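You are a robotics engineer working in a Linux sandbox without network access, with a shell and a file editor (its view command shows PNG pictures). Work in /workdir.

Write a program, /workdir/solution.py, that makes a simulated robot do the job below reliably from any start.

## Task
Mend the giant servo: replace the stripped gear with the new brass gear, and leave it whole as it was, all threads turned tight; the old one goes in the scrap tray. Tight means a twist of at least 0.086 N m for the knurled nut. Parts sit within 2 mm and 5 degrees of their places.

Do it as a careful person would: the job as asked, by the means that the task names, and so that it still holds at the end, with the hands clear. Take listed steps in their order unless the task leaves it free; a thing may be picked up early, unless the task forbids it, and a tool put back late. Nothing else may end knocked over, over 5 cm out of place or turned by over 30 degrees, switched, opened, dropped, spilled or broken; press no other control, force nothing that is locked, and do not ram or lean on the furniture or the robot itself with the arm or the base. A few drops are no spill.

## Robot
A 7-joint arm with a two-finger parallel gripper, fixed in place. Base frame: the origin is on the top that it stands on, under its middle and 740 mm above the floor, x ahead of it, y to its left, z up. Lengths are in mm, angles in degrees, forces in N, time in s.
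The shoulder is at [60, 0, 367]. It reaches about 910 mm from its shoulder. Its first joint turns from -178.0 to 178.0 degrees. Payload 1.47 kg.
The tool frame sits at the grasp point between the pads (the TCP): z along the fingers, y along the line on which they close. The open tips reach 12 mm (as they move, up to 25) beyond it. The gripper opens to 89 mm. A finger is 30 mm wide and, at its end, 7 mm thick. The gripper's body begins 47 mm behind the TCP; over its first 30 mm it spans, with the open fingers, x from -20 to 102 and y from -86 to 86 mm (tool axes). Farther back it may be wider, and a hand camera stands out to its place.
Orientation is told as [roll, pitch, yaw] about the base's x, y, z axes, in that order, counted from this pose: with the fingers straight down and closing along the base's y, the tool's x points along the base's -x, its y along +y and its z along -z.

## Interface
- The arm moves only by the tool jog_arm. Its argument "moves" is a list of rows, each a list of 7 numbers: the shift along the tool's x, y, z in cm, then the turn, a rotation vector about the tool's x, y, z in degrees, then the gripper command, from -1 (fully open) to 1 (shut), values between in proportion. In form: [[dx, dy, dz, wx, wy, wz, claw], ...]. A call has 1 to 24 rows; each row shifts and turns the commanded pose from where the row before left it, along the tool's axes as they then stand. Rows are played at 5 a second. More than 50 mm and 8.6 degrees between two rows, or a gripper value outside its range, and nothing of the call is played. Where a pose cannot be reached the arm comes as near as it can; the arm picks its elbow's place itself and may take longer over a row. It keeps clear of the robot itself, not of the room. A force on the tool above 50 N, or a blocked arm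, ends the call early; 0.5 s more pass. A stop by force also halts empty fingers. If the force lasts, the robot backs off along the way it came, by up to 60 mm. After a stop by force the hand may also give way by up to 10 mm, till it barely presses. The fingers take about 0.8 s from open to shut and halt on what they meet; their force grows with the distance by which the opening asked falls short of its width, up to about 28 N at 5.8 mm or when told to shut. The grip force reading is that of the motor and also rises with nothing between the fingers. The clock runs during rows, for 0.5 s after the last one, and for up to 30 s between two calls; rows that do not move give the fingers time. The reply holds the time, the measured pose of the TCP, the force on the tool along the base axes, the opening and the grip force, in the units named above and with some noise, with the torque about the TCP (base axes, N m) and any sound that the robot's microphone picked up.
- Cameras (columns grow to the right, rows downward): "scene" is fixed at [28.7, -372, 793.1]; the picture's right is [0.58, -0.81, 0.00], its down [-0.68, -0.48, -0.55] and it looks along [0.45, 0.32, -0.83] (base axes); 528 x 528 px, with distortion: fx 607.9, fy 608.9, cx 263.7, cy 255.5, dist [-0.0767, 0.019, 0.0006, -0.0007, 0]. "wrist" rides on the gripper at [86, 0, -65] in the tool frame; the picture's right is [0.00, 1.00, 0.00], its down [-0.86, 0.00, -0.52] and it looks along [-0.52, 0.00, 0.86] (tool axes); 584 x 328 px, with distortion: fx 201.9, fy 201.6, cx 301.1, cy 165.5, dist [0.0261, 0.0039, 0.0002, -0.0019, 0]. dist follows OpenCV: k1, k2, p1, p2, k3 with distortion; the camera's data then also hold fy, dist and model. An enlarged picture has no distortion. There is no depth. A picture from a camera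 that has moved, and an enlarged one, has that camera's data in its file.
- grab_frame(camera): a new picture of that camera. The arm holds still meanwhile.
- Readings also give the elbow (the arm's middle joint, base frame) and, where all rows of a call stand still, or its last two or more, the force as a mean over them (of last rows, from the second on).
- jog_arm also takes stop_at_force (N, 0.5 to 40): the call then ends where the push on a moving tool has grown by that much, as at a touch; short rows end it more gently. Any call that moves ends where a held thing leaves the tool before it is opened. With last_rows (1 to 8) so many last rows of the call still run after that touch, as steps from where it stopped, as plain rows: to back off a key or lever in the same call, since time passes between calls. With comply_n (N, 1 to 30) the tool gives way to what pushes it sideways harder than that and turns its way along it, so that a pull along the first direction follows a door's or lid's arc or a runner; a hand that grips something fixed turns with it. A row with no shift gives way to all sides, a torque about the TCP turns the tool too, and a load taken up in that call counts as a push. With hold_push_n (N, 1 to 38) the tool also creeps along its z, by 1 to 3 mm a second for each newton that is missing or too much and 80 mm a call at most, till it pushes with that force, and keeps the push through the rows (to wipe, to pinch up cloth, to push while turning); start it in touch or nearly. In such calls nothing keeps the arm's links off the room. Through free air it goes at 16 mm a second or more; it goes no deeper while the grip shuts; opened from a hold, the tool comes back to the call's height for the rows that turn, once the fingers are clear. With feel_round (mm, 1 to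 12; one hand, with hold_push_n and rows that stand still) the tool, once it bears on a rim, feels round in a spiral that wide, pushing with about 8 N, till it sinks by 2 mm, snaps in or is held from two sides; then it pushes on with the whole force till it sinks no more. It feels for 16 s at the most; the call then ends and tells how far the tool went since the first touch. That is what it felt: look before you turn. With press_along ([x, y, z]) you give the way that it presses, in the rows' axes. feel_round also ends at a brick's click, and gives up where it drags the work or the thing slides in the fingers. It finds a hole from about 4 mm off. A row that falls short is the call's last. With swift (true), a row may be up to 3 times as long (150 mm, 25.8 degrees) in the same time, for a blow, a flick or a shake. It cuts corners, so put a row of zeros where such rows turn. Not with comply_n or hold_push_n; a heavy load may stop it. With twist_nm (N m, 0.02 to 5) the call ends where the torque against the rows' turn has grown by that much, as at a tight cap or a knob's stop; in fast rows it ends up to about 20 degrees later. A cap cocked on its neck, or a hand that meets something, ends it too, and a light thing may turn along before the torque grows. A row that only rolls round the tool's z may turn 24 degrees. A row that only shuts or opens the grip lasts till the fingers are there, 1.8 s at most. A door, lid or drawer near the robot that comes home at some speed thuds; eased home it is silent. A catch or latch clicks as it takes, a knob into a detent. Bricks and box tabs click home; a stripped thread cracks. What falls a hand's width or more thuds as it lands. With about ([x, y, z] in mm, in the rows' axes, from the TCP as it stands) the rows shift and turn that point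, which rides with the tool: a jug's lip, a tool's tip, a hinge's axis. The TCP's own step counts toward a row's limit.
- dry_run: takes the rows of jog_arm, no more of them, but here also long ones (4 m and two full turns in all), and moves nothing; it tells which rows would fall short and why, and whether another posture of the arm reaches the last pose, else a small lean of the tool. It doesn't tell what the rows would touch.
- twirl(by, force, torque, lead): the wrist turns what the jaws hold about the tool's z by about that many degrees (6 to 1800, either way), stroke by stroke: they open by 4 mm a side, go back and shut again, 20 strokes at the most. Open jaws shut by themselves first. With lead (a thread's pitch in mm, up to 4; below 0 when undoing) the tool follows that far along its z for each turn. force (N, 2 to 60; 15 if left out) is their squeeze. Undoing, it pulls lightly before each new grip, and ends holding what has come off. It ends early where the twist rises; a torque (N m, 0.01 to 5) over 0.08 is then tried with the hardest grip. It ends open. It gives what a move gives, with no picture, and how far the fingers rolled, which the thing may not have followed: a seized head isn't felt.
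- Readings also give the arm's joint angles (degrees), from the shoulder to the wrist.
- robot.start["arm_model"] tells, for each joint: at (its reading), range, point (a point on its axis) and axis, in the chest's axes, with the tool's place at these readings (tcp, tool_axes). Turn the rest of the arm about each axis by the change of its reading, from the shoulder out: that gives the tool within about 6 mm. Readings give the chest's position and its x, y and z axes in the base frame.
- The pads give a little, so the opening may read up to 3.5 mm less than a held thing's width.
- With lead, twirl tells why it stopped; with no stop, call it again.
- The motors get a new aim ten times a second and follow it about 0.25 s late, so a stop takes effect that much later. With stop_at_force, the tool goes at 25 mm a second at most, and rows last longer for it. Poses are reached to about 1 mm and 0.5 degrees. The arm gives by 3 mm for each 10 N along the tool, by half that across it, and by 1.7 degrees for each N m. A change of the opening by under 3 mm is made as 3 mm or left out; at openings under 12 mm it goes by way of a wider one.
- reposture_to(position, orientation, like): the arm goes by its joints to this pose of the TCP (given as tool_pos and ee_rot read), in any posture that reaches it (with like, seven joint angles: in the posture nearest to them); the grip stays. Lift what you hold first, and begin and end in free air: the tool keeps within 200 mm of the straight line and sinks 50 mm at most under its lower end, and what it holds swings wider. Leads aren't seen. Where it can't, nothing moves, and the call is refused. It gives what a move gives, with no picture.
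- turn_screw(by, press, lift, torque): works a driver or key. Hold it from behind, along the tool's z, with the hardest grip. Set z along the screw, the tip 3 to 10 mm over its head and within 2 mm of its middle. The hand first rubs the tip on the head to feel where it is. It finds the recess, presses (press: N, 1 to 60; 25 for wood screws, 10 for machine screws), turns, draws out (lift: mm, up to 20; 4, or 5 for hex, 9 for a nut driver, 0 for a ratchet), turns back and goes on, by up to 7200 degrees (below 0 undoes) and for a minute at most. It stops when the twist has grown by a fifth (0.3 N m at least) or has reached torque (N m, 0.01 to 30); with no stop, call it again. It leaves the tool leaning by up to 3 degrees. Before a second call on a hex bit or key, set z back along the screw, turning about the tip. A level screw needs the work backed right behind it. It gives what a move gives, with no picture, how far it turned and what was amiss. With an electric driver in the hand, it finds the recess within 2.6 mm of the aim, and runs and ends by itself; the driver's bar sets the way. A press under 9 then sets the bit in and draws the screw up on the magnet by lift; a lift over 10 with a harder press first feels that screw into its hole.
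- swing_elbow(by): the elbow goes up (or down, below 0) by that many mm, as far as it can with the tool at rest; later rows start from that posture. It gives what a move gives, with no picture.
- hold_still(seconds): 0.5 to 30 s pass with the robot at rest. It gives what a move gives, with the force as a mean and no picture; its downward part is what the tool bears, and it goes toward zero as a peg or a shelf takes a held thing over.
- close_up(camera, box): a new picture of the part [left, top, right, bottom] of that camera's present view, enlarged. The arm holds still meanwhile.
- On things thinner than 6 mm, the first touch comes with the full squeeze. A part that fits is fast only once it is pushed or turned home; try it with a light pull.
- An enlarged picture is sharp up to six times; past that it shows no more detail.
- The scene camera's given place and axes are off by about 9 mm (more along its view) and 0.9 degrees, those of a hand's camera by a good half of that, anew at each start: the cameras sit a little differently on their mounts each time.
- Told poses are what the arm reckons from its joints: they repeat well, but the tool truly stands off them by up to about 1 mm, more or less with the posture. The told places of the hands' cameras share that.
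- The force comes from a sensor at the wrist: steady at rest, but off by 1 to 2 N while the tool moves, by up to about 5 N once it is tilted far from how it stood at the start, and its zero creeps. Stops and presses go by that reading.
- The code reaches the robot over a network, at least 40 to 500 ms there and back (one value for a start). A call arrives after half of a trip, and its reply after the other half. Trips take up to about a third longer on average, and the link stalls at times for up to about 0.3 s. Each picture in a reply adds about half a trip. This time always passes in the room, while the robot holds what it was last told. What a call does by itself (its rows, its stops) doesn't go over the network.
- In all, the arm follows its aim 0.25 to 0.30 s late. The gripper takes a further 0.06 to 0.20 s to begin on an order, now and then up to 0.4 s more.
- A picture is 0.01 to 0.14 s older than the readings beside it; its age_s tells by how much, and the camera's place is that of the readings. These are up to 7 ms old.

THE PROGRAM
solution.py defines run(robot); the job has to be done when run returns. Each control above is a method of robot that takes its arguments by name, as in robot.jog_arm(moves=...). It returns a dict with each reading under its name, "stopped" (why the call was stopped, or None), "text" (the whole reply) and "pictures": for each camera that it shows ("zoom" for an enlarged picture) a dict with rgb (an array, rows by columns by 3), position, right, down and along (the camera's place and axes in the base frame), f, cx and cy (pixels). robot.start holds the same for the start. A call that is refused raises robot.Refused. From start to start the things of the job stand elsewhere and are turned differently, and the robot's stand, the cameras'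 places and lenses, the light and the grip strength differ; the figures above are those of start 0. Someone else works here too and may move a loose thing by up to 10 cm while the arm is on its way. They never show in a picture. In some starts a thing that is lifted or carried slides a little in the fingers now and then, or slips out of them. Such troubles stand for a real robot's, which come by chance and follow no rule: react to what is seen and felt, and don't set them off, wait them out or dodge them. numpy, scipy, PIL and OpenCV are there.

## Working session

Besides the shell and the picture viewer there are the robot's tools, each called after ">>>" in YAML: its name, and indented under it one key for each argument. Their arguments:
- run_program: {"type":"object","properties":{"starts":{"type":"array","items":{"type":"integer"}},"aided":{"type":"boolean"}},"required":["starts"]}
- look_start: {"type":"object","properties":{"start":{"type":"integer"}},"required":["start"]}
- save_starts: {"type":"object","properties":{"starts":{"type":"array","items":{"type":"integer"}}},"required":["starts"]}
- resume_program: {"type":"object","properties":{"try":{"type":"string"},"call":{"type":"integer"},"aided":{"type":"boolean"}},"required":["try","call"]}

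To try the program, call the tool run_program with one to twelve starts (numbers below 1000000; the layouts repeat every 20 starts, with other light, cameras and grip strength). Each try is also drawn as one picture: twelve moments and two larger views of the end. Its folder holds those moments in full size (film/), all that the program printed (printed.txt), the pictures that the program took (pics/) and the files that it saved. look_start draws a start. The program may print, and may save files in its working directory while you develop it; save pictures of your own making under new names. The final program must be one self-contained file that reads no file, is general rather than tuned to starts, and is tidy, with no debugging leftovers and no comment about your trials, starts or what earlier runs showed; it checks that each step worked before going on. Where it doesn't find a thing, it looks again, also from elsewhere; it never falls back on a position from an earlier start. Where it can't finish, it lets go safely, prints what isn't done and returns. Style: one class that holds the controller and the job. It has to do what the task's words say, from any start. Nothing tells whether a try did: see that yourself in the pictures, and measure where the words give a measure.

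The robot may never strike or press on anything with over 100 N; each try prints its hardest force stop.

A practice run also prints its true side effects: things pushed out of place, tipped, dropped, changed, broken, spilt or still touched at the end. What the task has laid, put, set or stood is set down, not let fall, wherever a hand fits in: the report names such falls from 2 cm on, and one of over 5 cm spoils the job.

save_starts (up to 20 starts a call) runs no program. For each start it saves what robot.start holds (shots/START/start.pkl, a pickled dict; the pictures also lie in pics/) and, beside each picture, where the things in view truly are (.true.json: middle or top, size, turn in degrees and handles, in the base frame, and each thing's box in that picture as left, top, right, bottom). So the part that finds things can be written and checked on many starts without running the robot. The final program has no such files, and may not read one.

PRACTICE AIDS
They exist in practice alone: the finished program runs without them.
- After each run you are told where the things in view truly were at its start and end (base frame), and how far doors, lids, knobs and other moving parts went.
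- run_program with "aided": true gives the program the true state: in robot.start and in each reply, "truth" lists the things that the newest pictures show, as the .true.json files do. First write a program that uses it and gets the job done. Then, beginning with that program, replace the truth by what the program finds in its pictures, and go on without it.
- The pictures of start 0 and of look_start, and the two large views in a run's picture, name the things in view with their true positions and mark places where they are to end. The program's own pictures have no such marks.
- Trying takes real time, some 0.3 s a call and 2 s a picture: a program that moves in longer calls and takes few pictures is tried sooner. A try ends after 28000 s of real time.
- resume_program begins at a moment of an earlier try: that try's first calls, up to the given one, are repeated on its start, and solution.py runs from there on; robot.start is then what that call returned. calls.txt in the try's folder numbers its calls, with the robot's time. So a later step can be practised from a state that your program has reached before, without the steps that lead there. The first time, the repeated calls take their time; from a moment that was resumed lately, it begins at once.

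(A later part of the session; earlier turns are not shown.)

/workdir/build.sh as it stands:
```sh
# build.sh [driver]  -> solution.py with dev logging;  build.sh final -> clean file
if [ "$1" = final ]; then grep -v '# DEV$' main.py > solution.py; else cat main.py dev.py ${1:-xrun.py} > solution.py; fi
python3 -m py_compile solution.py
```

```bash
cd /workdir; sed -n 850,1275p main.py
```

```text
        pose, fit = lie_of(views, part, middle[:2], levels)
        note('examine', part.name, standing, score, 'lie', pose, fit)  # DEV
        if score * self.credit(part, standing, views) > SURE + 0.15 and tilt_of(pose) < 5:
            return standing, score
        if score < SURE and fit * self.credit(part, pose, views) < FAINT - 0.05:
            return pose, 0
        middle = apply(standing if score > SURE else pose, waist(part))
        while len(views) < 3:
            self.look_over(*middle[:2], used=yaws)
            views.append(self.zoom(middle, part.radius + 14))
            yaws.append(yaw_of(self.tool))
        pose, score = lie_of(views, part, middle[:2], levels)
        note('examine3', part.name, pose, apply(pose, waist(part)), score, np.array(yaws))  # DEV
        if tilt_of(pose) < 5:
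            pose, score, self.overhead = max(((*locate(view, part, pose, 3), view) for view in views),
                                             key=lambda entry: entry[1])
            score -= SURE - LIKELY
        return pose, score * self.credit(part, pose, views)

    def find(self, part):
        """The pose of a part, with the hand left over it."""
        self.set_jaws(part.width + 12)
        best, lead = None, FAINT
        for guess in self.guesses(part):
            if self.on_servo(part, guess):
                x, y, z = apply(guess, (part.grip[0], 0, part.height + 35))
                self.travel(hand_at(x, y, max(CRUISE - 12, z), self.work_yaw()))
                self.resight()
                pose = self.see_on_servo(part)
                if pose is not None:
                    self.poses[part.name] = self.home(part)
                    return pose
                continue
            pose, score = self.examine(part, guess)
            score /= 1 + sum(norm(apply(pose, waist(part)) - at) < 6 for at, _ in self.blocked) / 8
            if score > lead:
                best, lead, overhead = pose, score, self.overhead
            if score > LIKELY:
                break
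        else:
            if best is None:
                raise RuntimeError(f'the {part.name} was not found')
            self.look_over(*apply(best, waist(part))[:2])
            self.overhead = overhead
        self.remember(part, best)
        return best

    # ------------------------------------------------------------------------ moving parts

    def plan_grasp(self, part, pose, view):
        """The hand's pose and opening with the most room round a loose part.

        A part that has fallen over is taken across its axis, so that leaning the hand can stand it up.
        """
        solid, middle, axis = apply(pose, hull(part)), apply(pose, waist(part)), pose[:3, 2]
        cv2.fillConvexPoly(self.bare(view), cv2.convexHull(project(view, middle + 1.2 * (solid - middle)).astype(np.int32)), 1)
        heading = np.degrees(np.arctan2(pose[1, 0], pose[0, 0]))
        if tilt_of(pose) < 5:
            usual, period = heading + self.work_yaw() - yaw_of(self.home(part)), part.period or 1
            lean, centred, depth = 0, 0, part.grip[2] - waist(part)[2]
        else:
            usual, period = heading + 90, 1
            lean, centred, depth = (LEANS[0], 11, 19.5) if part is HORN and axis[2] < -0.9 else (0, -8, 19.5)
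        offsets, options = np.array([-8, -4, 0, 4, 8, 11]), []
        for turn in range(0, 360, 90 if part is COVER else 6):
            yaw = usual + turn
            hand = hand_at(*middle, yaw, lean) @ frame((0, 0, -depth))
            gap = 2 * abs(apply(inv(hand), solid)[:, 1]).max() + 12
            shifts = -np.outer(offsets, hand[:3, 0])
            tips = (apply(hand, [(-15, 0, FINGER_REACH), (15, 0, FINGER_REACH)]) + shifts[:, None])[..., 2].min(1)
            shifts[:, 2] += np.maximum(0, solid[:, 2].min() + 1.5 - tips)
            toward, askew, _ = axis @ hand_at(0, 0, 0, yaw)[:3, :3]
            costs = (self.crowding(part, hand, shifts, gap, [view]) + abs(offsets - centred) / 12
                     + 2 * np.sqrt(abs(askew)) + 1.3 * (toward < -0.1) + 1.5 * (part is COVER and turn % 180 > 0)
                     + abs(wrap(yaw - yaw_of(self.tool))) / 900 + abs(wrap(turn, period)) / 300
                     + sum(norm(at - middle) < 6 and abs(wrap(yaw - turn, 180)) < 25 for at, turn in self.blocked))
            options.append((costs.min(), frame(shifts[costs.argmin()]) @ hand, gap))
        cost, hand, gap = min(options, key=lambda option: option[0])
        note('plan', pose, 'hand', hand, 'middle in hand', apply(inv(hand), middle), 'gap', gap, 'cost', cost)  # DEV
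        return hand, gap

    def approach(self, part, pose):
        """Bring the open hand close over a loose part; gives the part's pose and the hand's pose for the grip."""
        view = self.wide()
        self.note_stands(view)
        standing = tilt_of(pose) < 5
        if standing:
            level, top = self.level_at(*pose[:2, 3]), project(self.overhead, apply(pose, (0, 0, part.height)))
            pose = upright(*on_level(self.overhead, top, level + part.height)[:2], level, yaw_of(pose))
        hand, gap = self.plan_grasp(part, pose, view)
        self.set_jaws(gap)
        self.travel(raised(hand, apply(pose, hull(part))[:, 2].max() + 38 - hand[2, 3]))
        if not standing:
            return pose, hand
        view = self.zoom(apply(pose, (part.grip[0], 0, 0.7 * part.height)), part.radius + 7)
        seen, score = locate(view, part, pose, 4, swing=6)
        note('near', seen, score)  # DEV
        if score < LIKELY:
            raise RuntimeError(f'the {part.name} is not where it was seen')
        return seen, frame(apply(seen, part.grip) - apply(pose, part.grip)) @ hand

    def pick(self, part, pose):
        """Grip a part that has been found, and lift it."""
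        note('=== pick', part.name)  # DEV
        fitted = self.on_servo(part, pose)
        if fitted:
            pose = upright(*self.home(part)[:2, 3], max(part.seat[2], pose[2, 3] - 1), yaw_of(pose))
            goal = hand_at(*apply(pose, part.grip), self.work_yaw())
            if part is OUTPUT or part is STRIPPED:
                self.seats[part.name] = upright(*part.seat, yaw_of(pose) - yaw_of(self.servo))
                self.seats[BRASS.name] = self.seats[STRIPPED.name]
        else:
            pose, goal = self.approach(part, pose)
        reached = self.move(raised(goal, 6), 5, stop_at_force=4) and self.move(goal, 3, stop_at_force=4)
        if reached:
            self.grip(0)
        gap, span = self.reply['finger_gap'], np.ptp(apply(inv(goal) @ pose, hull(part))[:, 1])
        if not reached or gap < 5 or (tilt_of(pose) < 5 and abs(gap - span) > 3):
            self.blocked.append((apply(pose, waist(part)), yaw_of(goal)))
            if reached:
                self.let_go(part)
            self.withdraw()
            raise RuntimeError(f'the {part.name} could not be gripped')
        if fitted and part is NUT:
            pose = raised(self.home(NUT), self.unscrew(pose[2, 3] - part.seat[2]))
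        self.part, self.held = part, inv(self.tool) @ pose
        self.held[1, 3] -= apply(self.held, waist(part))[1]
        self.rise_to(self.tool[2, 3] + (part.entry + 3 if fitted else 12), 6)
        self.withdraw()
        self.inspect(part)

    def askew(self):
        """Whether the held part is far from upright in the straight hand, or is the cover held by its ends."""
        return tilt_of(self.held) < 168 or (self.part is COVER and abs(self.held[1, 1]) < 0.7)

    def inspect(self, part):
        """Measure how an upright part sits in the fingers."""
        if self.askew():
            return
        view = self.zoom(apply(self.tool @ self.held, (*part.grip[:2], 0.7 * part.height)), part.radius + 8)
        tool = view.told @ inv(self.mount)
        pose, score = locate(view, part, tool @ self.held, 7, swing=4 if part is COVER else 180)
        slid, better = refine(view, part, pose, range(6))
        note('in hand', part.name, 'was', self.held[:3, 3], 'now', (inv(tool) @ pose)[:3, 3], 'yaw', yaw_of(pose) - yaw_of(tool @ self.held), score, 'full', (inv(tool) @ slid)[:3, 3], turn_of(inv(tool) @ slid @ inv(inv(tool) @ pose)), better)  # DEV
        if better > score + 0.12:
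            pose, score = slid, better
        if score > SURE:
            self.held = inv(tool) @ pose

    def set_down(self, part, hand, level, lean=0.0):
        """Lower the held part until it stands on this level, and let go."""
        self.travel(hand)
        self.inspect(part)
        self.lean_to(lean)
        lowest = apply(self.tool, np.vstack([apply(self.held, hull(part)), hand_points(0)[0]]))[:, 2].min()
        landing = self.tool[2, 3] + level - lowest
        if self.rise_to(landing + 6, 5, stop_at_force=4):
            self.rise_to(landing - 8, 1.6, stop_at_force=2.5)
        note('set down', self.tool @ self.held, 'lean', lean, 'landing', landing, self.reply['joint angles'])  # DEV
        if self.tool[2, 3] > landing + 10:
            self.blocked.append((hand[:3, 3], yaw_of(hand)))
            self.withdraw()
            raise RuntimeError(f'something was in the way of the {part.name}')
        self.remember(part, self.tool @ self.held)
        self.let_go(part)
        self.withdraw()

    def let_go(self, part):
        self.part = None
        self.grip(max(part.width, self.reply['finger_gap']) + 12)

    def free_spot(self, part, lean, views):
        """The best hand pose for laying a part down, as far as these views show, and what speaks against it."""
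        places = apply(self.servo, grid(spread(180, 12) + 16, spread(180, 12), [part.grip[2]]))
        reach = part.radius + 22 + abs(lean) / 5
        patch = np.c_[polar(np.repeat(np.linspace(0, 1, 5), 24), np.arange(120) * 15), np.zeros(120)]
        ground = places[:, None] * [1, 1, 0]
        faults = 20 * self.unseen(views, ground + reach * patch, self.bare) + (abs(norm(places[:, :2], axis=1) - 470) > 175)
        for other, pose in self.neighbours(part):
            faults += norm(places[:, :2] - pose[:2, 3], axis=1) < reach + other.radius + 10
        faults += sum(norm(places[:, :2] - at[:2], axis=1) < 30 for at, _ in self.blocked)
        liking = sum(norm(places[:, :2] - pose[:2, 3], axis=1) for pose in (self.servo, self.tool)) / 800
        liking += self.unseen(self.survey, ground + 70 * patch, self.bare)
        outward = np.degrees(np.arctan2(self.servo[1, 3], self.servo[0, 3]))
        sideways = outward + np.array([-100, -80, -60, 60, 80, 100])
        options = []
        for yaw in sideways if lean > 30 else self.work_yaw() + np.array([0, 90, -90]):
            fault = faults + self.crowding(part, hand_at(0, 0, 0, yaw, lean), places, self.reply['finger_gap'] + 12, views)
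            best = np.argmin(fault + liking)
            options.append((fault[best] + liking[best] + abs(wrap(yaw - self.work_yaw())) / 400, fault[best],
                            hand_at(*places[best, :2], CRUISE, yaw)))
        _, fault, hand = min(options, key=lambda option: option[0])
        note('spot', hand, fault)  # DEV
        return hand, fault

    def park(self, part):
        """Lay the held part on a free patch of the table, which is looked at first, as near upright as may be."""
        toward, _, along = self.held[:3, 2]
        lean = np.clip(wrap(np.degrees(np.arctan2(toward, -along)) - 20) + 20, *LEANS) * self.askew()
        hand, _ = self.free_spot(part, lean, self.survey)
        for _ in range(3):
            self.travel(hand @ frame((-40, 0, 0)))
            hand, fault = self.free_spot(part, lean, [self.wide()])
            if fault < 0.5 + abs(lean) / 100:
                break
        self.set_down(part, hand, 0, lean)

    def take_off(self, part):
        """Take a part off the servo and lay it aside."""
        if self.part is None:
            self.pick(part, self.find(part))
        self.park(part)
        return True

    def find_tray(self):
        """The tray's pose, seen from right over it, and that view."""
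        for turn in (None, 0, 90, -90, 180):
            if turn is not None:
                self.rise_to(HIGH)
                self.move(hand_at(*self.servo[:2, 3], HIGH, self.work_yaw() + turn))
            self.note_stands(self.wide())
            yaws = []
            while TRAY.name in self.stands and len(yaws) < 2:
                self.look_over(*self.stands[TRAY.name][1][:2, 3], 40, yaws)
                view = self.wide()
                if TRAY.name in self.note_stands(view):
                    return self.stands[TRAY.name][1], view
                yaws.append(yaw_of(self.tool))
        raise RuntimeError('the scrap tray was not found')

    def scrap(self, part):
        """Set a part down in the tray; true once it is seen to lie there."""
        if self.part is None:
            pose = self.find(part)
            if not self.on_servo(part, pose):
                around = apply(pose, waist(part)) + np.c_[polar(part.radius + 5, np.arange(0, 360, 10)), np.zeros(36)]
                colour = sample(self.against_table(self.overhead), project(self.overhead, around))
                note('green', tinted(colour, TRAY).mean())  # DEV
                if tinted(colour, TRAY).mean() > 0.6:
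                    return True
            self.pick(part, pose)
        tray, view = self.find_tray()
        place = np.array([[*tray[:2, 3], TRAY.floor + part.grip[2]]])
        yaw = min(yaw_of(self.tool) + np.arange(0, 360, 15), key=lambda yaw: (
            self.crowding(part, hand_at(0, 0, 0, yaw), place, part.width + 12, [view])[0]
            + abs(wrap(yaw - yaw_of(self.tool))) / 900))
        self.set_down(part, hand_at(*tray[:2, 3], CRUISE, yaw), TRAY.floor)
        return False

    # ------------------------------------------------------------------------------ fitting

    def fitting_pose(self, part):
        """The tool pose that puts the held part in its place, with the hand as near its usual yaw as may be."""
        home = self.home(part)
        spare = wrap(self.work_yaw() - yaw_of(home @ inv(self.held)))
        if part is HORN:
            spare = spare - np.clip(spare, -110, 110)
        turn = part.period * round(spare / part.period) if 0 < part.period < 360 else spare * (part.period == 0)
        return home @ upright(0, 0, THREAD_START * (part is NUT), turn) @ inv(self.held)

    def lower_onto(self, part, aside):
        """Lower the held part onto its pin or post, feeling for it where it catches; true once it is down."""
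        goal = frame((*aside, 0)) @ self.fitting_pose(part)
        entry = part.entry - THREAD_START * (part is NUT)
        for lift in (5, 3, 2, 1.5, 1):
            if not self.move(raised(goal, entry + lift), 5, stop_at_force=4):
                break
            self.rest()
            if lift < 3 and norm((self.tool - goal)[:2, 3]) < 0.4:
                break
        note('aim', (self.tool - goal)[:3, 3], 'yaw', yaw_of(self.tool) - yaw_of(goal))  # DEV
        for attempt in range(4):
            self.rise_to(goal[2, 3] - 2, 1.8, stop_at_force=5 if attempt else 3)
            left = self.tool[2, 3] - goal[2, 3]
            note('down', (self.tool - goal)[:3, 3])  # DEV
            if left > entry + 3 or norm((self.tool - goal)[:2, 3]) > 3:
                break
            if left < (3.6 if part is COVER else 1.2):
                return True
            self.jog([np.zeros(6)] * 8, hold_push_n=5, feel_round=2 + attempt)
        return False

    def mount_part(self, part):
        """Bring the held part down to its seat, aiming a little aside if it does not go; true once it is down."""
        for aside in polar(np.array([0, 0, 1.3, 1.3, 1.3]), np.arange(5) * 120):
            if self.askew():
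                break
            self.travel(raised(self.fitting_pose(part), 108 - part.seat[2] - THREAD_START * (part is NUT)))
            self.resight()
            self.inspect(part)
            if not self.askew() and self.lower_onto(part, aside):
                return True
            self.rise_to(self.tool[2, 3] + 20, 6)
        return False

    def fit(self, part):
        """Put a part in its place on the servo; true once it is seen to sit there."""
        if self.part is None:
            self.pick(part, self.find(part))
        if not self.mount_part(part):
            self.park(part)
            return False
        self.part, self.poses[part.name] = None, self.home(part)
        if part is NUT:
            self.tighten()
        self.let_go(part)
        self.rise_to(max(CRUISE - 12, part.seat[2] + part.height + 35))
        pose = self.see_on_servo(part)
        if part is COVER and pose is not None and pose[2, 3] < part.seat[2] + 4.5:
            self.press_cover()
        elif pose is None or pose[2, 3] > part.seat[2] + 2.5:
            raise RuntimeError(f'the {part.name} is not seated')
        return True

    def press_cover(self):
        """Press on the cover's top with both fingertips until it snaps home."""
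        self.set_jaws(17)
        for along in (16, 20, 12):
            above = hand_at(*apply(self.servo, (along, 0, 72 + FINGER_REACH + 6)), self.work_yaw())
            self.move(raised(above, 22))
            self.move(above, 5, stop_at_force=4)
            self.rise_to(above[2, 3] - 12, 1.5, stop_at_force=3)
            for force in (14, 22, 30, 37):
                if 'snap' not in self.sounds:
                    self.jog([np.zeros(6)] * 8, hold_push_n=force, comply_n=2)
            self.rise_to(self.tool[2, 3] + 12, 3)
            self.rise_to(CRUISE - 12)
            if 'snap' in self.sounds:
                return
        raise RuntimeError('the gear cover did not snap home')

    # ------------------------------------------------------------------------------ the nut

    def regrip(self, wrist, lift):
        """Take the nut anew, with the wrist at this angle, where it stands so far over its seat."""
        self.grip(NUT.width + 9)
        self.roll(wrist - self.wrist_angle())
        self.move(hand_at(*self.servo[:2, 3], NUT.seat[2] + NUT.grip[2] + lift, yaw_of(self.tool)))
        self.grip(0)

    def comes_free(self):
        """Whether a light pull lifts the nut; if not, the hand goes back down."""
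        height = self.tool[2, 3]
        if self.rise_to(height + 6, 1.2, stop_at_force=4):
            return True
        self.rise_to(height)
        return False

    def unscrew(self, lift):
        """Undo the gripped nut, which stands so far over its seat, and draw it off; gives its new lift."""
        for _ in range(14):
            height = self.tool[2, 3]
            if lift > THREAD_START - 0.8 and self.comes_free():
                return THREAD_START + self.tool[2, 3] - height
            if self.wrist_angle() < -60:
                self.regrip(STROKE, lift)
            turn = self.wrist_angle() + STROKE
            self.roll(-turn)
            lift = min(THREAD_START, lift + PITCH * turn / 360)
        self.let_go(NUT)
        raise RuntimeError('the nut did not come off')

    def tighten(self):
        """Screw the gripped nut down, then wring it until the jaws slip, and measure the twist."""
        lift = THREAD_START
        if norm(self.held[:2, 3]) > 1.5:
            self.regrip(-STROKE, lift)
        for _ in range(14):
            turn = STROKE - self.wrist_angle()
            if not self.roll(turn, 20, twist_nm=0.07):
                self.regrip(-70, lift)
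                idle, twists = self.reply['wrist_torque'][2], []
                for _ in range(14):
                    self.roll(9, 5)
                    twists.append(self.reply['wrist_torque'][2] - max(0, idle))
                note('twists', np.array(twists), idle)  # DEV
                if sorted(twists)[-2] > 1.25 * TIGHT:
                    return
            else:
                lift = max(0, lift - PITCH * turn / 360)
            self.regrip(-STROKE, lift)
        self.let_go(NUT)
        raise RuntimeError('the nut did not come tight')

    # ------------------------------------------------------------------------------ the job

    def persist(self, step, part):
        """Repeat a step until its checks pass."""
        for _ in range(TRIES):
            self.sounds = ''
            try:
                if step(part):
                    return
            except RuntimeError as setback:
                note('SETBACK', setback)  # DEV
                print(f'Setback: {setback}.')
        raise RuntimeError(f'the {part.name} could not be brought to its place')

    def stand_clear(self):
        """Lay down whatever is held and raise the hand."""
        for _ in range(TRIES):
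            if self.part is not None:
                with suppress(RuntimeError):
                    self.park(self.part)
        self.rise_to(max(CRUISE + 60, self.tool[2, 3]))

    def mend(self):
        """Do the job; if it cannot be done, say what is left."""
        steps = [(self.take_off, part, f'take off the {part.name}') for part in (NUT, HORN, COVER, OUTPUT)]
        steps += [(self.scrap, STRIPPED, 'put the stripped gear in the scrap tray')]
        steps += [(self.fit, part, f'fit the {part.name}') for part in (BRASS, OUTPUT, COVER, HORN, NUT)]
        steps += [(self.scrap, STRIPPED, 'see that the stripped gear is in the scrap tray')]
        try:
            self.get_bearings()
            while steps:
                self.persist(*steps[0][:2])
                steps.pop(0)
            print('The servo is mended.')
        except (RuntimeError, self.robot.Refused) as failure:
            note('GAVE UP', failure)  # DEV
            print(f'Stopped: {failure}. Not done: {", ".join(text for _, _, text in steps)}.')
        self.stand_clear()


def run(robot):
    ServoMender(robot).mend()
```

```bash
cd /workdir; cp main.py main_v6.py; bash build.sh; cat lg.sh; cat last.sh; cat slips.py; ls runs | tail -5; df -h /workdir | tail -1
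```

```text
# lg.sh run_start [grep -v pattern]
grep -v 'T leaflet\|T small\|T pin\|T motor' runs/$1/log.txt | sed -e 's/\([0-9]\)00 /\1 /g' -e 's/stopped in row/row/' -e 's/the force on the tool changed by as much as was asked.*/FORCE/' -e "s/'stop_at_force'/saf/" | cut -c1-${2:-230}
d=$(ls -d runs/* | sort | tail -1); echo $d
import re,glob,sys,numpy as np
for f in sorted(glob.glob('runs/%s*/log.txt'%(sys.argv[1] if len(sys.argv)>1 else ''))):
    L=open(f).read().split('\n'); servo=None
    for i,l in enumerate(L):
        m=re.match(r'servo \[(\S+) (\S+) \S+ \| (\S+)',l)
        if m: servo=np.array(list(map(float,m.groups())))
        if 'SETBACK' in l and 'slipped' in l:
            calls=[x for x in L[max(0,i-14):i] if x.startswith('    #') and ' jog ' in x]
            k=[j for j,x in enumerate(calls) if 'left the tool' in x or 'gap 0.0' in x]
            if not k: print(f,l); continue
            x=calls[k[0]]; p=np.array(eval(re.search(r'\[[^\]]*\]',x).group(0)))
            d=p[:2]-servo[:2]; a=np.radians(servo[2]); r=[d@[np.cos(a),np.sin(a)],d@[-np.sin(a),np.cos(a)]]
            print(f[5:-8],l[8:28],'rel',np.round(r),'z',p[2],re.sub(r'\[.*J7','',x.strip())[:110])
028_start42
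028_start43
028_start44
028_start48
028_start50
/dev/vda        252G  3.0G   79G   4% /
```

>>> run_program:
  starts: [60,61,62,63,64,65,66,67,68,69,70,71]
  aided: true

```text
start 60: the program ran to its end; ended at 754 s after 370 calls; force stops 0; side effects: none; picture: runs/029_start60/film.png
truly, at the start (base frame, mm): brass gear middle [246.0, -122.0, 16.0], turned 138.0 degrees; round servo horn middle [414.0, -52.0, 78.0], turned 0.0 degrees; gear cover middle [430.0, -52.0, 60.0], turned 0.0 degrees; knurled nut middle [414.0, -52.0, 87.0], turned 0.0 degrees; scrap tray top [325.0, 40.0, 4.0], turned 178.0 degrees; leaflet middle [427.0, 229.0, 133.0], turned 6.0 degrees; scrap tray middle [325.0, 40.0, 13.0], turned 178.0 degrees
truly, at the end (base frame, mm): round servo horn middle [414.0, -52.0, 78.0], turned 0.0 degrees; gear cover middle [430.0, -52.0, 60.0], turned 0.0 degrees; knurled nut middle [414.0, -52.0, 87.0], turned -158.0 degrees; stripped gear middle [324.0, 38.0, 12.0], turned -105.0 degrees; scrap tray top [325.0, 40.0, 4.0], turned 178.0 degrees; scrap tray middle [325.0, 40.0, 13.0], turned 178.0 degrees; leaflet middle [427.0, 229.0, 133.0], turned 6.0 degrees; pin board middle [241.0, -141.0, 9.0], turned -29.0 degrees; small battery light middle [730.0, -32.0, 50.0], turned 98.0 degrees
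The servo is mended.

start 61: the program ran to its end; ended at 792 s after 454 calls; force stops 0; side effects: none; picture: runs/029_start61/film.png
truly, at the start (base frame, mm): brass gear middle [507.0, -7.0, 8.0], turned 156.0 degrees; round servo horn middle [464.0, -102.0, 78.0], turned 0.0 degrees; gear cover middle [480.0, -102.0, 60.0], turned 0.0 degrees; knurled nut middle [464.0, -102.0, 87.0], turned 0.0 degrees; scrap tray top [480.0, 98.0, 4.0], turned 0.0 degrees; pin board middle [270.0, -92.0, 9.0], turned 0.0 degrees
truly, at the end (base frame, mm): round servo horn middle [464.0, -102.0, 78.0], turned -1.0 degrees; gear cover middle [480.0, -102.0, 60.0], turned 0.0 degrees; knurled nut middle [464.0, -102.0, 87.0], turned 42.0 degrees; stripped gear middle [477.0, 102.0, 13.0], turned -147.0 degrees; scrap tray top [481.0, 98.0, 4.0], turned 0.0 degrees; scrap tray middle [481.0, 98.0, 13.0], turned 0.0 degrees; leaflet middle [560.0, 270.0, 133.0], turned -3.0 degrees; pin board middle [270.0, -92.0, 9.0], turned 0.0 degrees; small battery light middle [780.0, -82.0, 50.0], turned 98.0 degrees
Setback: the gear cover slipped out of the fingers.
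Setback: the stripped gear slipped out of the fingers.
The servo is mended.

start 62: the program ran to its end; ended at 602 s after 381 calls; force stops 0; side effects: none; picture: runs/029_start62/film.png
truly, at the start (base frame, mm): brass gear middle [235.0, 342.0, 8.0], turned 104.0 degrees; round servo horn middle [400.0, 397.0, 78.0], turned 45.0 degrees; gear cover middle [412.0, 409.0, 60.0], turned 45.0 degrees; knurled nut middle [400.0, 397.0, 87.0], turned 45.0 degrees; scrap tray top [369.0, 502.0, 4.0], turned 62.0 degrees; pin board middle [256.0, 267.0, 9.0], turned 45.0 degrees; scrap tray middle [369.0, 502.0, 13.0], turned 62.0 degrees; leaflet middle [196.0, 646.0, 133.0], turned 61.0 degrees
truly, at the end (base frame, mm): round servo horn middle [400.0, 397.0, 78.0], turned 44.0 degrees; gear cover middle [412.0, 409.0, 60.0], turned 45.0 degrees; knurled nut middle [400.0, 397.0, 87.0], turned 26.0 degrees; stripped gear middle [369.0, 502.0, 12.0], turned 0.0 degrees; scrap tray top [369.0, 502.0, 4.0], turned 62.0 degrees; scrap tray middle [369.0, 502.0, 13.0], turned 62.0 degrees; leaflet middle [196.0, 646.0, 133.0], turned 61.0 degrees; small battery light middle [610.0, 635.0, 50.0], turned 143.0 degrees; pin board middle [256.0, 267.0, 9.0], turned 45.0 degrees
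The servo is mended.

start 63: the program ran to its end; ended at 702 s after 379 calls; force stops 0; side effects: none; picture: runs/029_start63/film.png
truly, at the start (base frame, mm): brass gear middle [345.0, -299.0, 8.0], turned -89.0 degrees; round servo horn middle [414.0, -152.0, 78.0], turned 0.0 degrees; gear cover middle [430.0, -152.0, 60.0], turned 0.0 degrees; knurled nut middle [414.0, -152.0, 87.0], turned 0.0 degrees; scrap tray top [430.0, 48.0, 4.0], turned 0.0 degrees; scrap tray middle [430.0, 48.0, 13.0], turned 0.0 degrees; pin board middle [220.0, -142.0, 9.0], turned 0.0 degrees; small battery light middle [730.0, -132.0, 50.0], turned 98.0 degrees; leaflet middle [390.0, 217.0, 133.0], turned -1.0 degrees
truly, at the end (base frame, mm): round servo horn middle [414.0, -152.0, 78.0], turned 0.0 degrees; gear cover middle [430.0, -152.0, 60.0], turned 0.0 degrees; knurled nut middle [414.0, -152.0, 87.0], turned -6.0 degrees; stripped gear middle [429.0, 49.0, 12.0], turned -105.0 degrees; scrap tray top [430.0, 48.0, 4.0], turned 0.0 degrees; scrap tray middle [430.0, 48.0, 13.0], turned 0.0 degrees; leaflet middle [390.0, 217.0, 133.0], turned -1.0 degrees; pin board middle [220.0, -142.0, 9.0], turned 0.0 degrees; small battery light middle [730.0, -132.0, 50.0], turned 98.0 degrees
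The servo is mended.

start 64: the program ran to its end; ended at 608 s after 377 calls; force stops 0; side effects: none; picture: runs/029_start64/film.png
truly, at the start (base frame, mm): brass gear middle [234.0, -74.0, 8.0], turned 33.0 degrees; round servo horn middle [414.0, -2.0, 78.0], turned 0.0 degrees; gear cover middle [430.0, -2.0, 60.0], turned 0.0 degrees; knurled nut middle [414.0, -2.0, 87.0], turned 0.0 degrees; scrap tray top [430.0, 198.0, 4.0], turned 0.0 degrees; pin board middle [220.0, 8.0, 9.0], turned 0.0 degrees
truly, at the end (base frame, mm): round servo horn middle [414.0, -2.0, 78.0], turned 0.0 degrees; gear cover middle [430.0, -2.0, 60.0], turned 0.0 degrees; knurled nut middle [414.0, -2.0, 87.0], turned -153.0 degrees; stripped gear middle [427.0, 198.0, 12.0], turned -90.0 degrees; scrap tray top [430.0, 198.0, 4.0], turned 0.0 degrees; scrap tray middle [430.0, 198.0, 13.0], turned 0.0 degrees; leaflet middle [431.0, 370.0, 133.0], turned 1.0 degrees; pin board middle [220.0, 8.0, 9.0], turned 0.0 degrees; small battery light middle [730.0, 18.0, 50.0], turned 98.0 degrees
Setback: the output gear is not where it was seen.
The servo is mended.

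start 65: the program ran to its end; ended at 658 s after 349 calls; force stops 0; side effects: none; picture: runs/029_start65/film.png
truly, at the start (base frame, mm): brass gear middle [495.0, -21.0, 8.0], turned -89.0 degrees; round servo horn middle [414.0, -102.0, 78.0], turned 0.0 degrees; gear cover middle [430.0, -102.0, 60.0], turned 0.0 degrees; knurled nut middle [414.0, -102.0, 87.0], turned 0.0 degrees; scrap tray top [430.0, 98.0, 4.0], turned 0.0 degrees
truly, at the end (base frame, mm): motor gear middle [446.0, -102.0, 54.0], turned 0.0 degrees; brass gear middle [431.0, -102.0, 57.0], turned -33.0 degrees; output gear middle [414.0, -102.0, 65.0], turned -1.0 degrees; gear cover middle [642.0, -216.0, 14.0], turned 1.0 degrees; knurled nut middle [525.0, -162.0, 6.0], turned 149.0 degrees; stripped gear middle [428.0, 97.0, 12.0], turned -90.0 degrees; scrap tray top [430.0, 98.0, 4.0], turned 0.0 degrees; small battery light middle [730.0, -82.0, 50.0], turned 98.0 degrees; scrap tray middle [430.0, 98.0, 13.0], turned 0.0 degrees; pin board middle [220.0, -92.0, 9.0], turned 0.0 degrees
Setback: the gear cover is not where it was seen.
Setback: the gear cover could not be gripped.
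Setback: the gear cover could not be gripped.
Setback: the gear cover could not be gripped.
Setback: the gear cover could not be gripped.
Setback: the gear cover could not be gripped.
Setback: the gear cover could not be gripped.
Setback: the gear cover could not be gripped.
Setback: the gear cover could not be gripped.
Setback: the gear cover could not be gripped.
Stopped: the gear cover could not be brought to its place. Not done: fit the gear cover, fit the horn, fit the knurled nut, see that the stripped gear is in the scrap tray.

start 66: the program ran to its end; ended at 749 s after 382 calls; force stops 0; side effects: none; picture: runs/029_start66/film.png
truly, at the start (base frame, mm): brass gear middle [569.0, -91.0, 8.0], turned -110.0 degrees; round servo horn middle [614.0, 48.0, 78.0], turned 0.0 degrees; gear cover middle [630.0, 48.0, 60.0], turned 0.0 degrees; knurled nut middle [614.0, 48.0, 87.0], turned 0.0 degrees; scrap tray top [630.0, 248.0, 4.0], turned 0.0 degrees; leaflet middle [603.0, 414.0, 133.0], turned 2.0 degrees
truly, at the end (base frame, mm): round servo horn middle [614.0, 48.0, 78.0], turned -1.0 degrees; gear cover middle [630.0, 48.0, 60.0], turned 0.0 degrees; knurled nut middle [614.0, 48.0, 87.0], turned 25.0 degrees; stripped gear middle [628.0, 248.0, 12.0], turned -90.0 degrees; scrap tray top [630.0, 248.0, 4.0], turned 0.0 degrees; scrap tray middle [630.0, 248.0, 13.0], turned 0.0 degrees; leaflet middle [603.0, 414.0, 133.0], turned 2.0 degrees; pin board middle [420.0, 58.0, 9.0], turned 0.0 degrees; small battery light middle [930.0, 68.0, 50.0], turned 98.0 degrees
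The servo is mended.

start 67: the program ran to its end; ended at 612 s after 366 calls; force stops 0; side effects: none; picture: runs/029_start67/film.png
truly, at the start (base frame, mm): brass gear middle [556.0, 78.0, 8.0], turned -132.0 degrees; round servo horn middle [414.0, -52.0, 78.0], turned 0.0 degrees; gear cover middle [430.0, -52.0, 60.0], turned 0.0 degrees; knurled nut middle [414.0, -52.0, 87.0], turned 0.0 degrees; scrap tray top [430.0, 148.0, 4.0], turned 0.0 degrees; pin board middle [220.0, -42.0, 9.0], turned 0.0 degrees; small battery light middle [730.0, -32.0, 50.0], turned 98.0 degrees; scrap tray middle [430.0, 148.0, 13.0], turned 0.0 degrees
truly, at the end (base frame, mm): round servo horn middle [414.0, -53.0, 78.0], turned 0.0 degrees; gear cover middle [430.0, -52.0, 60.0], turned 0.0 degrees; knurled nut middle [414.0, -52.0, 87.0], turned -158.0 degrees; stripped gear middle [428.0, 148.0, 12.0], turned -90.0 degrees; scrap tray top [430.0, 148.0, 4.0], turned 0.0 degrees; scrap tray middle [430.0, 148.0, 13.0], turned 0.0 degrees; leaflet middle [422.0, 319.0, 133.0], turned 3.0 degrees; pin board middle [220.0, -42.0, 9.0], turned 0.0 degrees; small battery light middle [730.0, -32.0, 50.0], turned 98.0 degrees
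The servo is mended.

start 68: the program ran to its end; ended at 793 s after 416 calls; force stops 0; side effects: none; picture: runs/029_start68/film.png
truly, at the start (base frame, mm): brass gear middle [267.0, -202.0, 16.0], turned 47.0 degrees; round servo horn middle [464.0, -152.0, 78.0], turned 0.0 degrees; gear cover middle [480.0, -152.0, 60.0], turned 0.0 degrees; knurled nut middle [464.0, -152.0, 87.0], turned 0.0 degrees; scrap tray top [385.0, -59.0, 4.0], turned -177.0 degrees; scrap tray middle [385.0, -59.0, 13.0], turned -177.0 degrees; leaflet middle [443.0, 150.0, 133.0], turned -9.0 degrees; pin board middle [242.0, -185.0, 9.0], turned 3.0 degrees; small battery light middle [780.0, -132.0, 50.0], turned 98.0 degrees
truly, at the end (base frame, mm): round servo horn middle [464.0, -152.0, 78.0], turned 0.0 degrees; gear cover middle [480.0, -152.0, 60.0], turned 0.0 degrees; knurled nut middle [464.0, -152.0, 87.0], turned -45.0 degrees; stripped gear middle [382.0, -58.0, 12.0], turned -60.0 degrees; scrap tray top [385.0, -59.0, 4.0], turned -177.0 degrees; scrap tray middle [385.0, -59.0, 13.0], turned -177.0 degrees; leaflet middle [443.0, 150.0, 133.0], turned -9.0 degrees; pin board middle [242.0, -185.0, 9.0], turned 3.0 degrees; small battery light middle [780.0, -132.0, 50.0], turned 98.0 degrees
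Setback: the gear cover is not where it was seen.
The servo is mended.

start 69: the program ran to its end; ended at 3031 s after 1283 calls; force stops 0; side effects: none; picture: runs/029_start69/film.png
truly, at the start (base frame, mm): brass gear middle [475.0, -26.0, 8.0], turned 154.0 degrees; round servo horn middle [414.0, -152.0, 78.0], turned 0.0 degrees; gear cover middle [430.0, -152.0, 60.0], turned 0.0 degrees; knurled nut middle [414.0, -152.0, 87.0], turned 0.0 degrees; scrap tray top [430.0, 48.0, 4.0], turned 0.0 degrees; leaflet middle [418.0, 221.0, 133.0], turned -3.0 degrees; scrap tray middle [430.0, 48.0, 13.0], turned 0.0 degrees
truly, at the end (base frame, mm): motor gear middle [447.0, -152.0, 54.0], turned 0.0 degrees; brass gear middle [431.0, -152.0, 57.0], turned -124.0 degrees; output gear middle [426.0, -152.0, 71.0], turned 138.0 degrees; round servo horn middle [527.0, -92.0, 4.0], turned 0.0 degrees; gear cover middle [323.0, -32.0, 14.0], turned 0.0 degrees; knurled nut middle [527.0, -213.0, 6.0], turned 21.0 degrees; stripped gear middle [429.0, 47.0, 12.0], turned -90.0 degrees; scrap tray top [430.0, 48.0, 4.0], turned 0.0 degrees; scrap tray middle [430.0, 48.0, 13.0], turned 0.0 degrees; pin board middle [220.0, -142.0, 9.0], turned 0.0 degrees; leaflet middle [418.0, 221.0, 133.0], turned -3.0 degrees; small battery light middle [730.0, -132.0, 50.0], turned 98.0 degrees
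Stopped: the gear cover could not be brought to its place. Not done: fit the gear cover, fit the horn, fit the knurled nut, see that the stripped gear is in the scrap tray.

start 70: the program ran to its end; ended at 598 s after 379 calls; force stops 0; side effects: none; picture: runs/029_start70/film.png
truly, at the start (base frame, mm): brass gear middle [357.0, -148.0, 8.0], turned -98.0 degrees; round servo horn middle [514.0, -52.0, 78.0], turned 0.0 degrees; gear cover middle [530.0, -52.0, 60.0], turned 0.0 degrees; knurled nut middle [514.0, -52.0, 87.0], turned 0.0 degrees; scrap tray top [530.0, 148.0, 4.0], turned 0.0 degrees; pin board middle [320.0, -42.0, 9.0], turned 0.0 degrees
truly, at the end (base frame, mm): round servo horn middle [514.0, -51.0, 78.0], turned -1.0 degrees; gear cover middle [530.0, -52.0, 60.0], turned 0.0 degrees; knurled nut middle [514.0, -52.0, 87.0], turned -15.0 degrees; stripped gear middle [527.0, 148.0, 12.0], turned -90.0 degrees; scrap tray top [530.0, 148.0, 4.0], turned 0.0 degrees; scrap tray middle [530.0, 148.0, 13.0], turned 0.0 degrees; leaflet middle [531.0, 320.0, 133.0], turned 3.0 degrees; pin board middle [320.0, -42.0, 9.0], turned 0.0 degrees; small battery light middle [830.0, -32.0, 50.0], turned 98.0 degrees
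The servo is mended.

start 71: the program ran to its end; ended at 571 s after 372 calls; force stops 0; side effects: none; picture: runs/029_start71/film.png
truly, at the start (base frame, mm): brass gear middle [456.0, -125.0, 8.0], turned 158.0 degrees; round servo horn middle [414.0, -52.0, 78.0], turned 0.0 degrees; gear cover middle [430.0, -52.0, 60.0], turned 0.0 degrees; knurled nut middle [414.0, -52.0, 87.0], turned 0.0 degrees; scrap tray top [430.0, 148.0, 4.0], turned 0.0 degrees; scrap tray middle [430.0, 148.0, 13.0], turned 0.0 degrees; leaflet middle [455.0, 333.0, 133.0], turned -1.0 degrees; small battery light middle [730.0, -32.0, 50.0], turned 98.0 degrees; pin board middle [220.0, -42.0, 9.0], turned 0.0 degrees
truly, at the end (base frame, mm): round servo horn middle [414.0, -52.0, 78.0], turned -1.0 degrees; gear cover middle [430.0, -52.0, 60.0], turned 0.0 degrees; knurled nut middle [414.0, -52.0, 87.0], turned -21.0 degrees; stripped gear middle [427.0, 145.0, 12.0], turned -90.0 degrees; scrap tray top [430.0, 148.0, 4.0], turned 0.0 degrees; scrap tray middle [430.0, 148.0, 13.0], turned 0.0 degrees; leaflet middle [455.0, 333.0, 133.0], turned -1.0 degrees; pin board middle [220.0, -42.0, 9.0], turned 0.0 degrees; small battery light middle [730.0, -32.0, 50.0], turned 98.0 degrees
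The servo is mended.
```

```bash
cd /workdir; bash lg.sh 029_start65 200 > /tmp/l65; grep -n 'SETBACK\|=== pick' /tmp/l65 | head -20; n=$(grep -n 'SETBACK' /tmp/l65 | head -1 | cut -d: -f1); sed -n "$((n-32)),$((n+50))p" /tmp/l65
```

```text
59:=== pick knurled nut
155:=== pick horn
189:=== pick gear cover
225:=== pick output gear
260:=== pick stripped gear
298:=== pick brass gear
355:=== pick output gear
409:=== pick gear cover
418:SETBACK the gear cover is not where it was seen
431:=== pick gear cover
445:SETBACK the gear cover could not be gripped
451:=== pick gear cover
465:SETBACK the gear cover could not be gripped
470:=== pick gear cover
484:SETBACK the gear cover could not be gripped
489:=== pick gear cover
503:SETBACK the gear cover could not be gripped
508:=== pick gear cover
522:SETBACK the gear cover could not be gripped
527:=== pick gear cover
        T output gear [413.0, -102.0, 109.0] -1.0 1
    #219 313.0 jog 1 {saf: 4} [414.6, -103.1, 120.3] [-0.3, -0.4, -179.9] F [-0.2, 0.1, 0.2] Tz 0.0 gap 23.9 28.1 J7 -132.4 E 484.0   
        T output gear [413.0, -102.0, 107.0] -1.0 0
    #220 314.1 hol 0 {'seconds': 0.5} [414.5, -103.1, 120.4] [-0.2, -0.4, -179.9] F [-0.19, 0.06, 0.16] Tz 0.010 gap 23.9 27.4 J7 -132.4 E 484.0   
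        T output gear [413.0, -102.0, 108.0] -1.0 0
aim [-0.02, -0.3, 43.2] yaw -0.175
    #221 315.9 jog 24 {saf: 3} [414.6, -102.6, 113.0] [-0.3, -0.4, -179.9] F [-0.1, 0.9, -0.2] Tz 0.0 gap 23.9 27.6 J7 -131.7 E 478.9  row 6: FORCE
        T output gear [414.0, -102.0, 101.0] -1.0 0
down [0.08, 0.2, 35.8]
    #222 329.0 jog 8 {'hold_push_n': 5, 'feel_round': 2} [415.2, -102.7, 77.2] [0.0, -0.9, -179.7] F [1.31, 1.97, 2.64] Tz 0.010 gap 23.9 27.6 J7 -130.1 E 467.0 {'the tool went since the first touch':
        T output gear [414.0, -102.0, 65.0] -1.0 0
    #223 330.3 jog 2 {saf: 5} [415.3, -102.7, 77.2] [0.0, -0.9, -179.7] F [-0.3, 0.8, 1.1] Tz 0.0 gap 23.9 27.6 J7 -130.1 E 467.0  row 2: FORCE
down [0.78, 0.1, -0.0]
    #224 331.3 jog 1  [415.3, -102.7, 77.2] [0.0, -0.9, -179.7] F [-0.27, 0.56, 0.81] Tz 0.010 gap 35.9 0.0 J7 -130.1 E 467.0   
    #225 332.3 jog 2  [415.1, -102.9, 123.2] [0.0, -0.8, -179.7] F [-0.7, 0.0, -0.1] Tz 0.0 gap 35.9 0.0 J7 -133.0 E 489.0   
    #226 close_up wrist real 426 
on servo output gear [415.55 -103.13 49.60 | 2.9 t0.0] 0.677 rel [0.34 -0.24 0.60 | 0.8 t0.0]
    #227 333.9 jog 1  [414.9, -102.4, 135.0] [0.0, -0.9, -179.7] F [-0.3, 0.0, -0.1] Tz 0.010 gap 44.8 0.1 J7 -133.8 E 492.9   
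    #228 339.4 jog 24  [569.8, -191.1, 133.6] [0.4, 0.3, -19.7] F [-0.1, 0.6, 0.1] Tz 0.0 gap 44.8 0.1 J7 20.9 E 450.0   
    #229 340.6 jog 3  [588.4, -202.9, 134.1] [0.2, -0.1, -44.7] F [-0.1, 0.3, 0.3] Tz 0.0 gap 44.8 0.0 J7 39.4 E 418.0   
    #230 close_up wrist real 434 
examine gear cover [573.73 -203.63 0.00 | -1.2 t0.0] 1.062 lie [573.36 -202.81 1.00 | -2.0 t0.0] 1.094
colour 1.050
=== pick gear cover
    #231 grab_frame wrist real 508 
stands
plan [573.73 -203.63 0.00 | -1.2 t0.0] hand [589.73 -203.98 29.00 | 178.8 t180.0] middle in hand [0.0, 0.0, 16.5] gap 44.0 cost 0.290
    #232 364.4 jog 17  [589.8, -204.3, 135.9] [0.3, -0.1, 178.7] F [-0.2, -0.1, 0.1] Tz 0.010 gap 44.8 0.1 J7 167.9 E 414.0   
    #233 365.6 jog 3  [589.3, -203.5, 65.2] [-0.3, 0.0, 178.9] F [-0.1, 0.2, 0.2] Tz 0.010 gap 44.8 0.0 J7 167.4 E 372.0   
        T gear cover [642.0, -216.0, 14.0] 1.0 0
    #234 close_up wrist real 513 
near [570.22 -202.75 0.00 | 5.1 t0.0] 0.029
SETBACK the gear cover is not where it was seen
    #235 367.0 jog 3  [588.6, -202.6, 134.8] [-0.4, -0.1, 178.9] F [-0.5, -0.2, -0.1] Tz 0.0 gap 44.8 0.1 J7 168.1 E 415.9   
    #236 371.0 jog 17  [589.3, -204.8, 134.9] [-0.1, 0.0, -46.0] F [-0.8, 0.7, 0.2] Tz 0.0 gap 44.8 0.1 J7 41.4 E 409.0   
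    #237 close_up wrist real 518 
examine gear cover [611.84 -208.11 7.00 | -4.0 t0.0] 0.232 lie [628.53 -218.78 -2.00 | 180.0 t0.0] 0.490
colour 1.136
colour 0.968
    #238 392.8 jog 6  [596.4, -209.1, 135.2] [0.2, -0.3, -30.3] F [-0.4, 0.1, 0.4] Tz 0.0 gap 44.8 0.0 J7 21.7 E 378.9   SHORT
    #239 close_up wrist real 553 
    #240 394.6 jog 11  [598.6, -210.6, 134.2] [0.0, -0.9, 2.4] F [-0.4, 0.5, 0.2] Tz 0.0 gap 44.8 0.0 J7 -7.6 E 376.1   SHORT
    #241 close_up wrist real 556 
examine3 gear cover [625.33 -216.78 2.00 | -0.0 t0.0] [641.33, -216.78, 14.5] 0.878 [-46.0, -30.3, 2.4]
colour 1.200
=== pick gear cover
    #242 grab_frame wrist real 585 
stands
plan [626.72 -217.24 0.00 | 0.8 t0.0] hand [642.72 -217.03 29.00 | -179.2 t180.0] middle in hand [0.0, 0.0, 16.5] gap 44.0 cost 0.413
    #243 412.6 jog 22  [598.8, -210.4, 134.6] [0.1, -0.9, -8.8] F [-0.3, 0.2, 0.5] Tz 0.0 gap 44.8 0.1 J7 4.3 E 375.9   SHORT
    #244 414.4 jog 21  [603.0, -209.4, 119.1] [0.9, -1.3, -46.7] F [-0.5, 0.3, 0.3] Tz 0.010 gap 44.8 0.0 J7 41.4 E 368.0   SHORT
    #245 close_up wrist real 590 
near [626.45 -217.55 0.00 | 1.2 t0.0] 0.931
    #246 415.9 jog 19 {saf: 4} [604.1, -208.8, 112.5] [1.1, -1.4, -57.0] F [-0.4, 0.3, 0.5] Tz 0.010 gap 44.8 0.0 J7 51.2 E 365.1   SHORT
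    #247 417.1 jog 24 {saf: 4} [605.0, -209.8, 107.3] [1.4, -1.5, -64.9] F [-0.3, 0.2, 0.4] Tz 0.0 gap 44.8 0.0 J7 59.1 E 361.9   SHORT
    #248 419.4 jog 7 {saf: 4} [606.0, -200.5, 88.2] [1.4, -1.1, -92.7] F [-0.4, -0.2, 0.1] Tz 0.0 gap 44.8 0.0 J7 89.8 E 354.1   
    #249 420.9 jog 1  [606.3, -200.6, 88.7] [1.5, -1.0, -92.5] F [-0.65, -0.17, 0.17] Tz 0.010 gap 0.0 19.6 J7 89.6 E 353.9   
    #250 422.5 jog 1  [606.3, -200.6, 88.7] [1.5, -1.0, -92.5] F [-0.63, -0.15, 0.15] Tz 0.010 gap 45.2 0.0 J7 89.6 E 353.9   
    #251 423.3 jog 2  [606.3, -200.6, 88.7] [1.5, -1.0, -92.5] F [-0.5, -0.2, 0.1] Tz 0.010 gap 45.2 0.0 J7 89.6 E 353.9   SHORT
SETBACK the gear cover could not be gripped
    #252 424.3 jog 2  [606.4, -200.7, 134.6] [1.6, -1.0, -92.5] F [-0.2, 0.1, 0.1] Tz 0.0 gap 45.2 0.2 J7 91.4 E 375.0   
    #253 425.1 jog 6  [606.5, -200.7, 134.5] [1.5, -0.9, -91.0] F [-0.1, 0.5, 0.2] Tz 0.0 gap 45.2 0.1 J7 86.0 E 375.0   SHORT
    #254 close_up wrist real 6 
examine gear cover [626.32 -217.87 0.00 | 0.6 t0.0] 0.903 lie [626.28 -216.47 2.00 | -0.0 t0.0] 1.165
colour 1.036
=== pick gear cover
    #255 grab_frame wrist real 630 
stands
plan [626.32 -217.87 0.00 | 0.6 t0.0] hand [642.32 -217.72 29.00 | -179.4 t180.0] middle in hand [0.0, 0.0, 16.5] gap 44.0 cost 1.383
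    #256 445.6 jog 11  [607.8, -201.4, 134.5] [1.8, -1.1, -99.3] F [-0.1, 0.5, 0.0] Tz 0.0 gap 45.2 0.0 J7 95.5 E 374.9   SHORT
    #257 446.4 jog 10  [607.5, -202.1, 131.9] [1.9, -1.1, -102.2] F [-0.4, 0.1, 0.5] Tz 0.0 gap 45.2 0.0 J7 96.5 E 373.0   SHORT
    #258 close_up wrist real 633 
near [626.22 -217.82 0.00 | 0.6 t0.0] 0.910
    #259 447.6 jog 21 {saf: 4} [607.5, -202.9, 127.5] [2.0, -0.7, -106.0] F [-0.5, 0.0, 0.5] Tz 0.010 gap 45.2 0.1 J7 103.8 E 372.0   SHORT
    #260 448.9 jog 24 {saf: 4} [608.2, -202.4, 121.9] [2.1, -0.7, -110.1] F [-0.3, 0.3, 0.2] Tz 0.0 gap 45.2 0.2 J7 106.5 E 368.9   SHORT
    #261 450.1 jog 12 {saf: 4} [609.3, -201.7, 116.3] [2.4, -0.7, -114.2] F [-0.2, 0.1, -0.1] Tz 0.0 gap 45.2 0.0 J7 110.8 E 367.1   SHORT
    #262 451.5 jog 1  [609.3, -201.8, 116.3] [2.4, -0.7, -114.1] F [-0.12, 0.2, -0.08] Tz 0.0 gap 0.0 21.6 J7 110.8 E 367.1   
    #263 452.9 jog 1  [609.3, -201.8, 116.3] [2.4, -0.7, -114.1] F [-0.12, 0.19, -0.1] Tz 0.0 gap 44.5 0.0 J7 110.8 E 367.1   
    #264 453.7 jog 1  [609.4, -201.7, 135.3] [2.4, -0.7, -114.2] F [-0.3, 0.1, 0.1] Tz 0.0 gap 44.5 0.1 J7 110.0 E 375.0   
SETBACK the gear cover could not be gripped
    #265 454.5 jog 12  [609.4, -201.4, 135.2] [2.4, -0.7, -110.3] F [-0.2, 0.2, 0.1] Tz -0.010 gap 44.5 0.1 J7 108.2 E 376.0   SHORT
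    #266 close_up wrist real 642 
examine gear cover [626.25 -217.88 0.00 | 0.6 t0.0] 0.922 lie [626.32 -217.72 0.00 | -0.0 t0.0] 0.988
```

```bash
cd /workdir; bash lg.sh 029_start69 200 > /tmp/l69; grep -n 'SETBACK\|=== pick' /tmp/l69 | head -20; grep -n 'T output' /tmp/l69 | head -30
```

```text
59:=== pick knurled nut
154:=== pick horn
188:=== pick gear cover
223:=== pick output gear
257:=== pick stripped gear
295:=== pick brass gear
348:=== pick output gear
399:=== pick gear cover
669:=== pick gear cover
971:=== pick gear cover
1267:=== pick gear cover
1576:=== pick gear cover
1873:=== pick gear cover
2079:=== pick gear cover
2347:=== pick gear cover
2659:=== pick gear cover
2970:=== pick gear cover
152:        T output gear [414.0, -152.0, 65.0] 0.0 0
160:        T output gear [414.0, -152.0, 65.0] -1.0 0
228:        T output gear [414.0, -151.0, 108.0] -1.0 0
230:        T output gear [414.0, -151.0, 122.0] -1.0 0
235:        T output gear [499.0, -32.0, 122.0] -1.0 1
237:        T output gear [499.0, -32.0, 122.0] -1.0 0
240:        T output gear [539.0, -20.0, 126.0] -1.0 1
244:        T output gear [539.0, -21.0, 23.0] -1.0 1
246:        T output gear [539.0, -21.0, 16.0] -1.0 1
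249:        T output gear [539.0, -21.0, 16.0] -1.0 0
360:        T output gear [538.0, -22.0, 28.0] -1.0 0
362:        T output gear [538.0, -21.0, 123.0] -1.0 0
366:        T output gear [414.0, -152.0, 123.0] 63.0 0
372:        T output gear [413.0, -153.0, 110.0] 63.0 0
374:        T output gear [413.0, -152.0, 111.0] 63.0 0
376:        T output gear [414.0, -152.0, 109.0] 63.0 0
379:        T output gear [413.0, -153.0, 107.0] 63.0 1
381:        T output gear [413.0, -152.0, 107.0] 63.0 1
384:        T output gear [414.0, -152.0, 96.0] 63.0 1
387:        T output gear [414.0, -152.0, 65.0] 64.0 0
469:        T output gear [432.0, -153.0, 72.0] 62.0 124
478:        T output gear [432.0, -153.0, 72.0] 61.0 124
484:        T output gear [432.0, -153.0, 72.0] 63.0 122
489:        T output gear [431.0, -150.0, 72.0] 83.0 124
493:        T output gear [431.0, -150.0, 72.0] 82.0 124
497:        T output gear [430.0, -152.0, 72.0] 97.0 112
500:        T output gear [427.0, -155.0, 71.0] 136.0 85
505:        T output gear [427.0, -156.0, 71.0] 147.0 82
517:        T output gear [426.0, -154.0, 71.0] 149.0 82
521:        T output gear [426.0, -153.0, 71.0] 148.0 82
```

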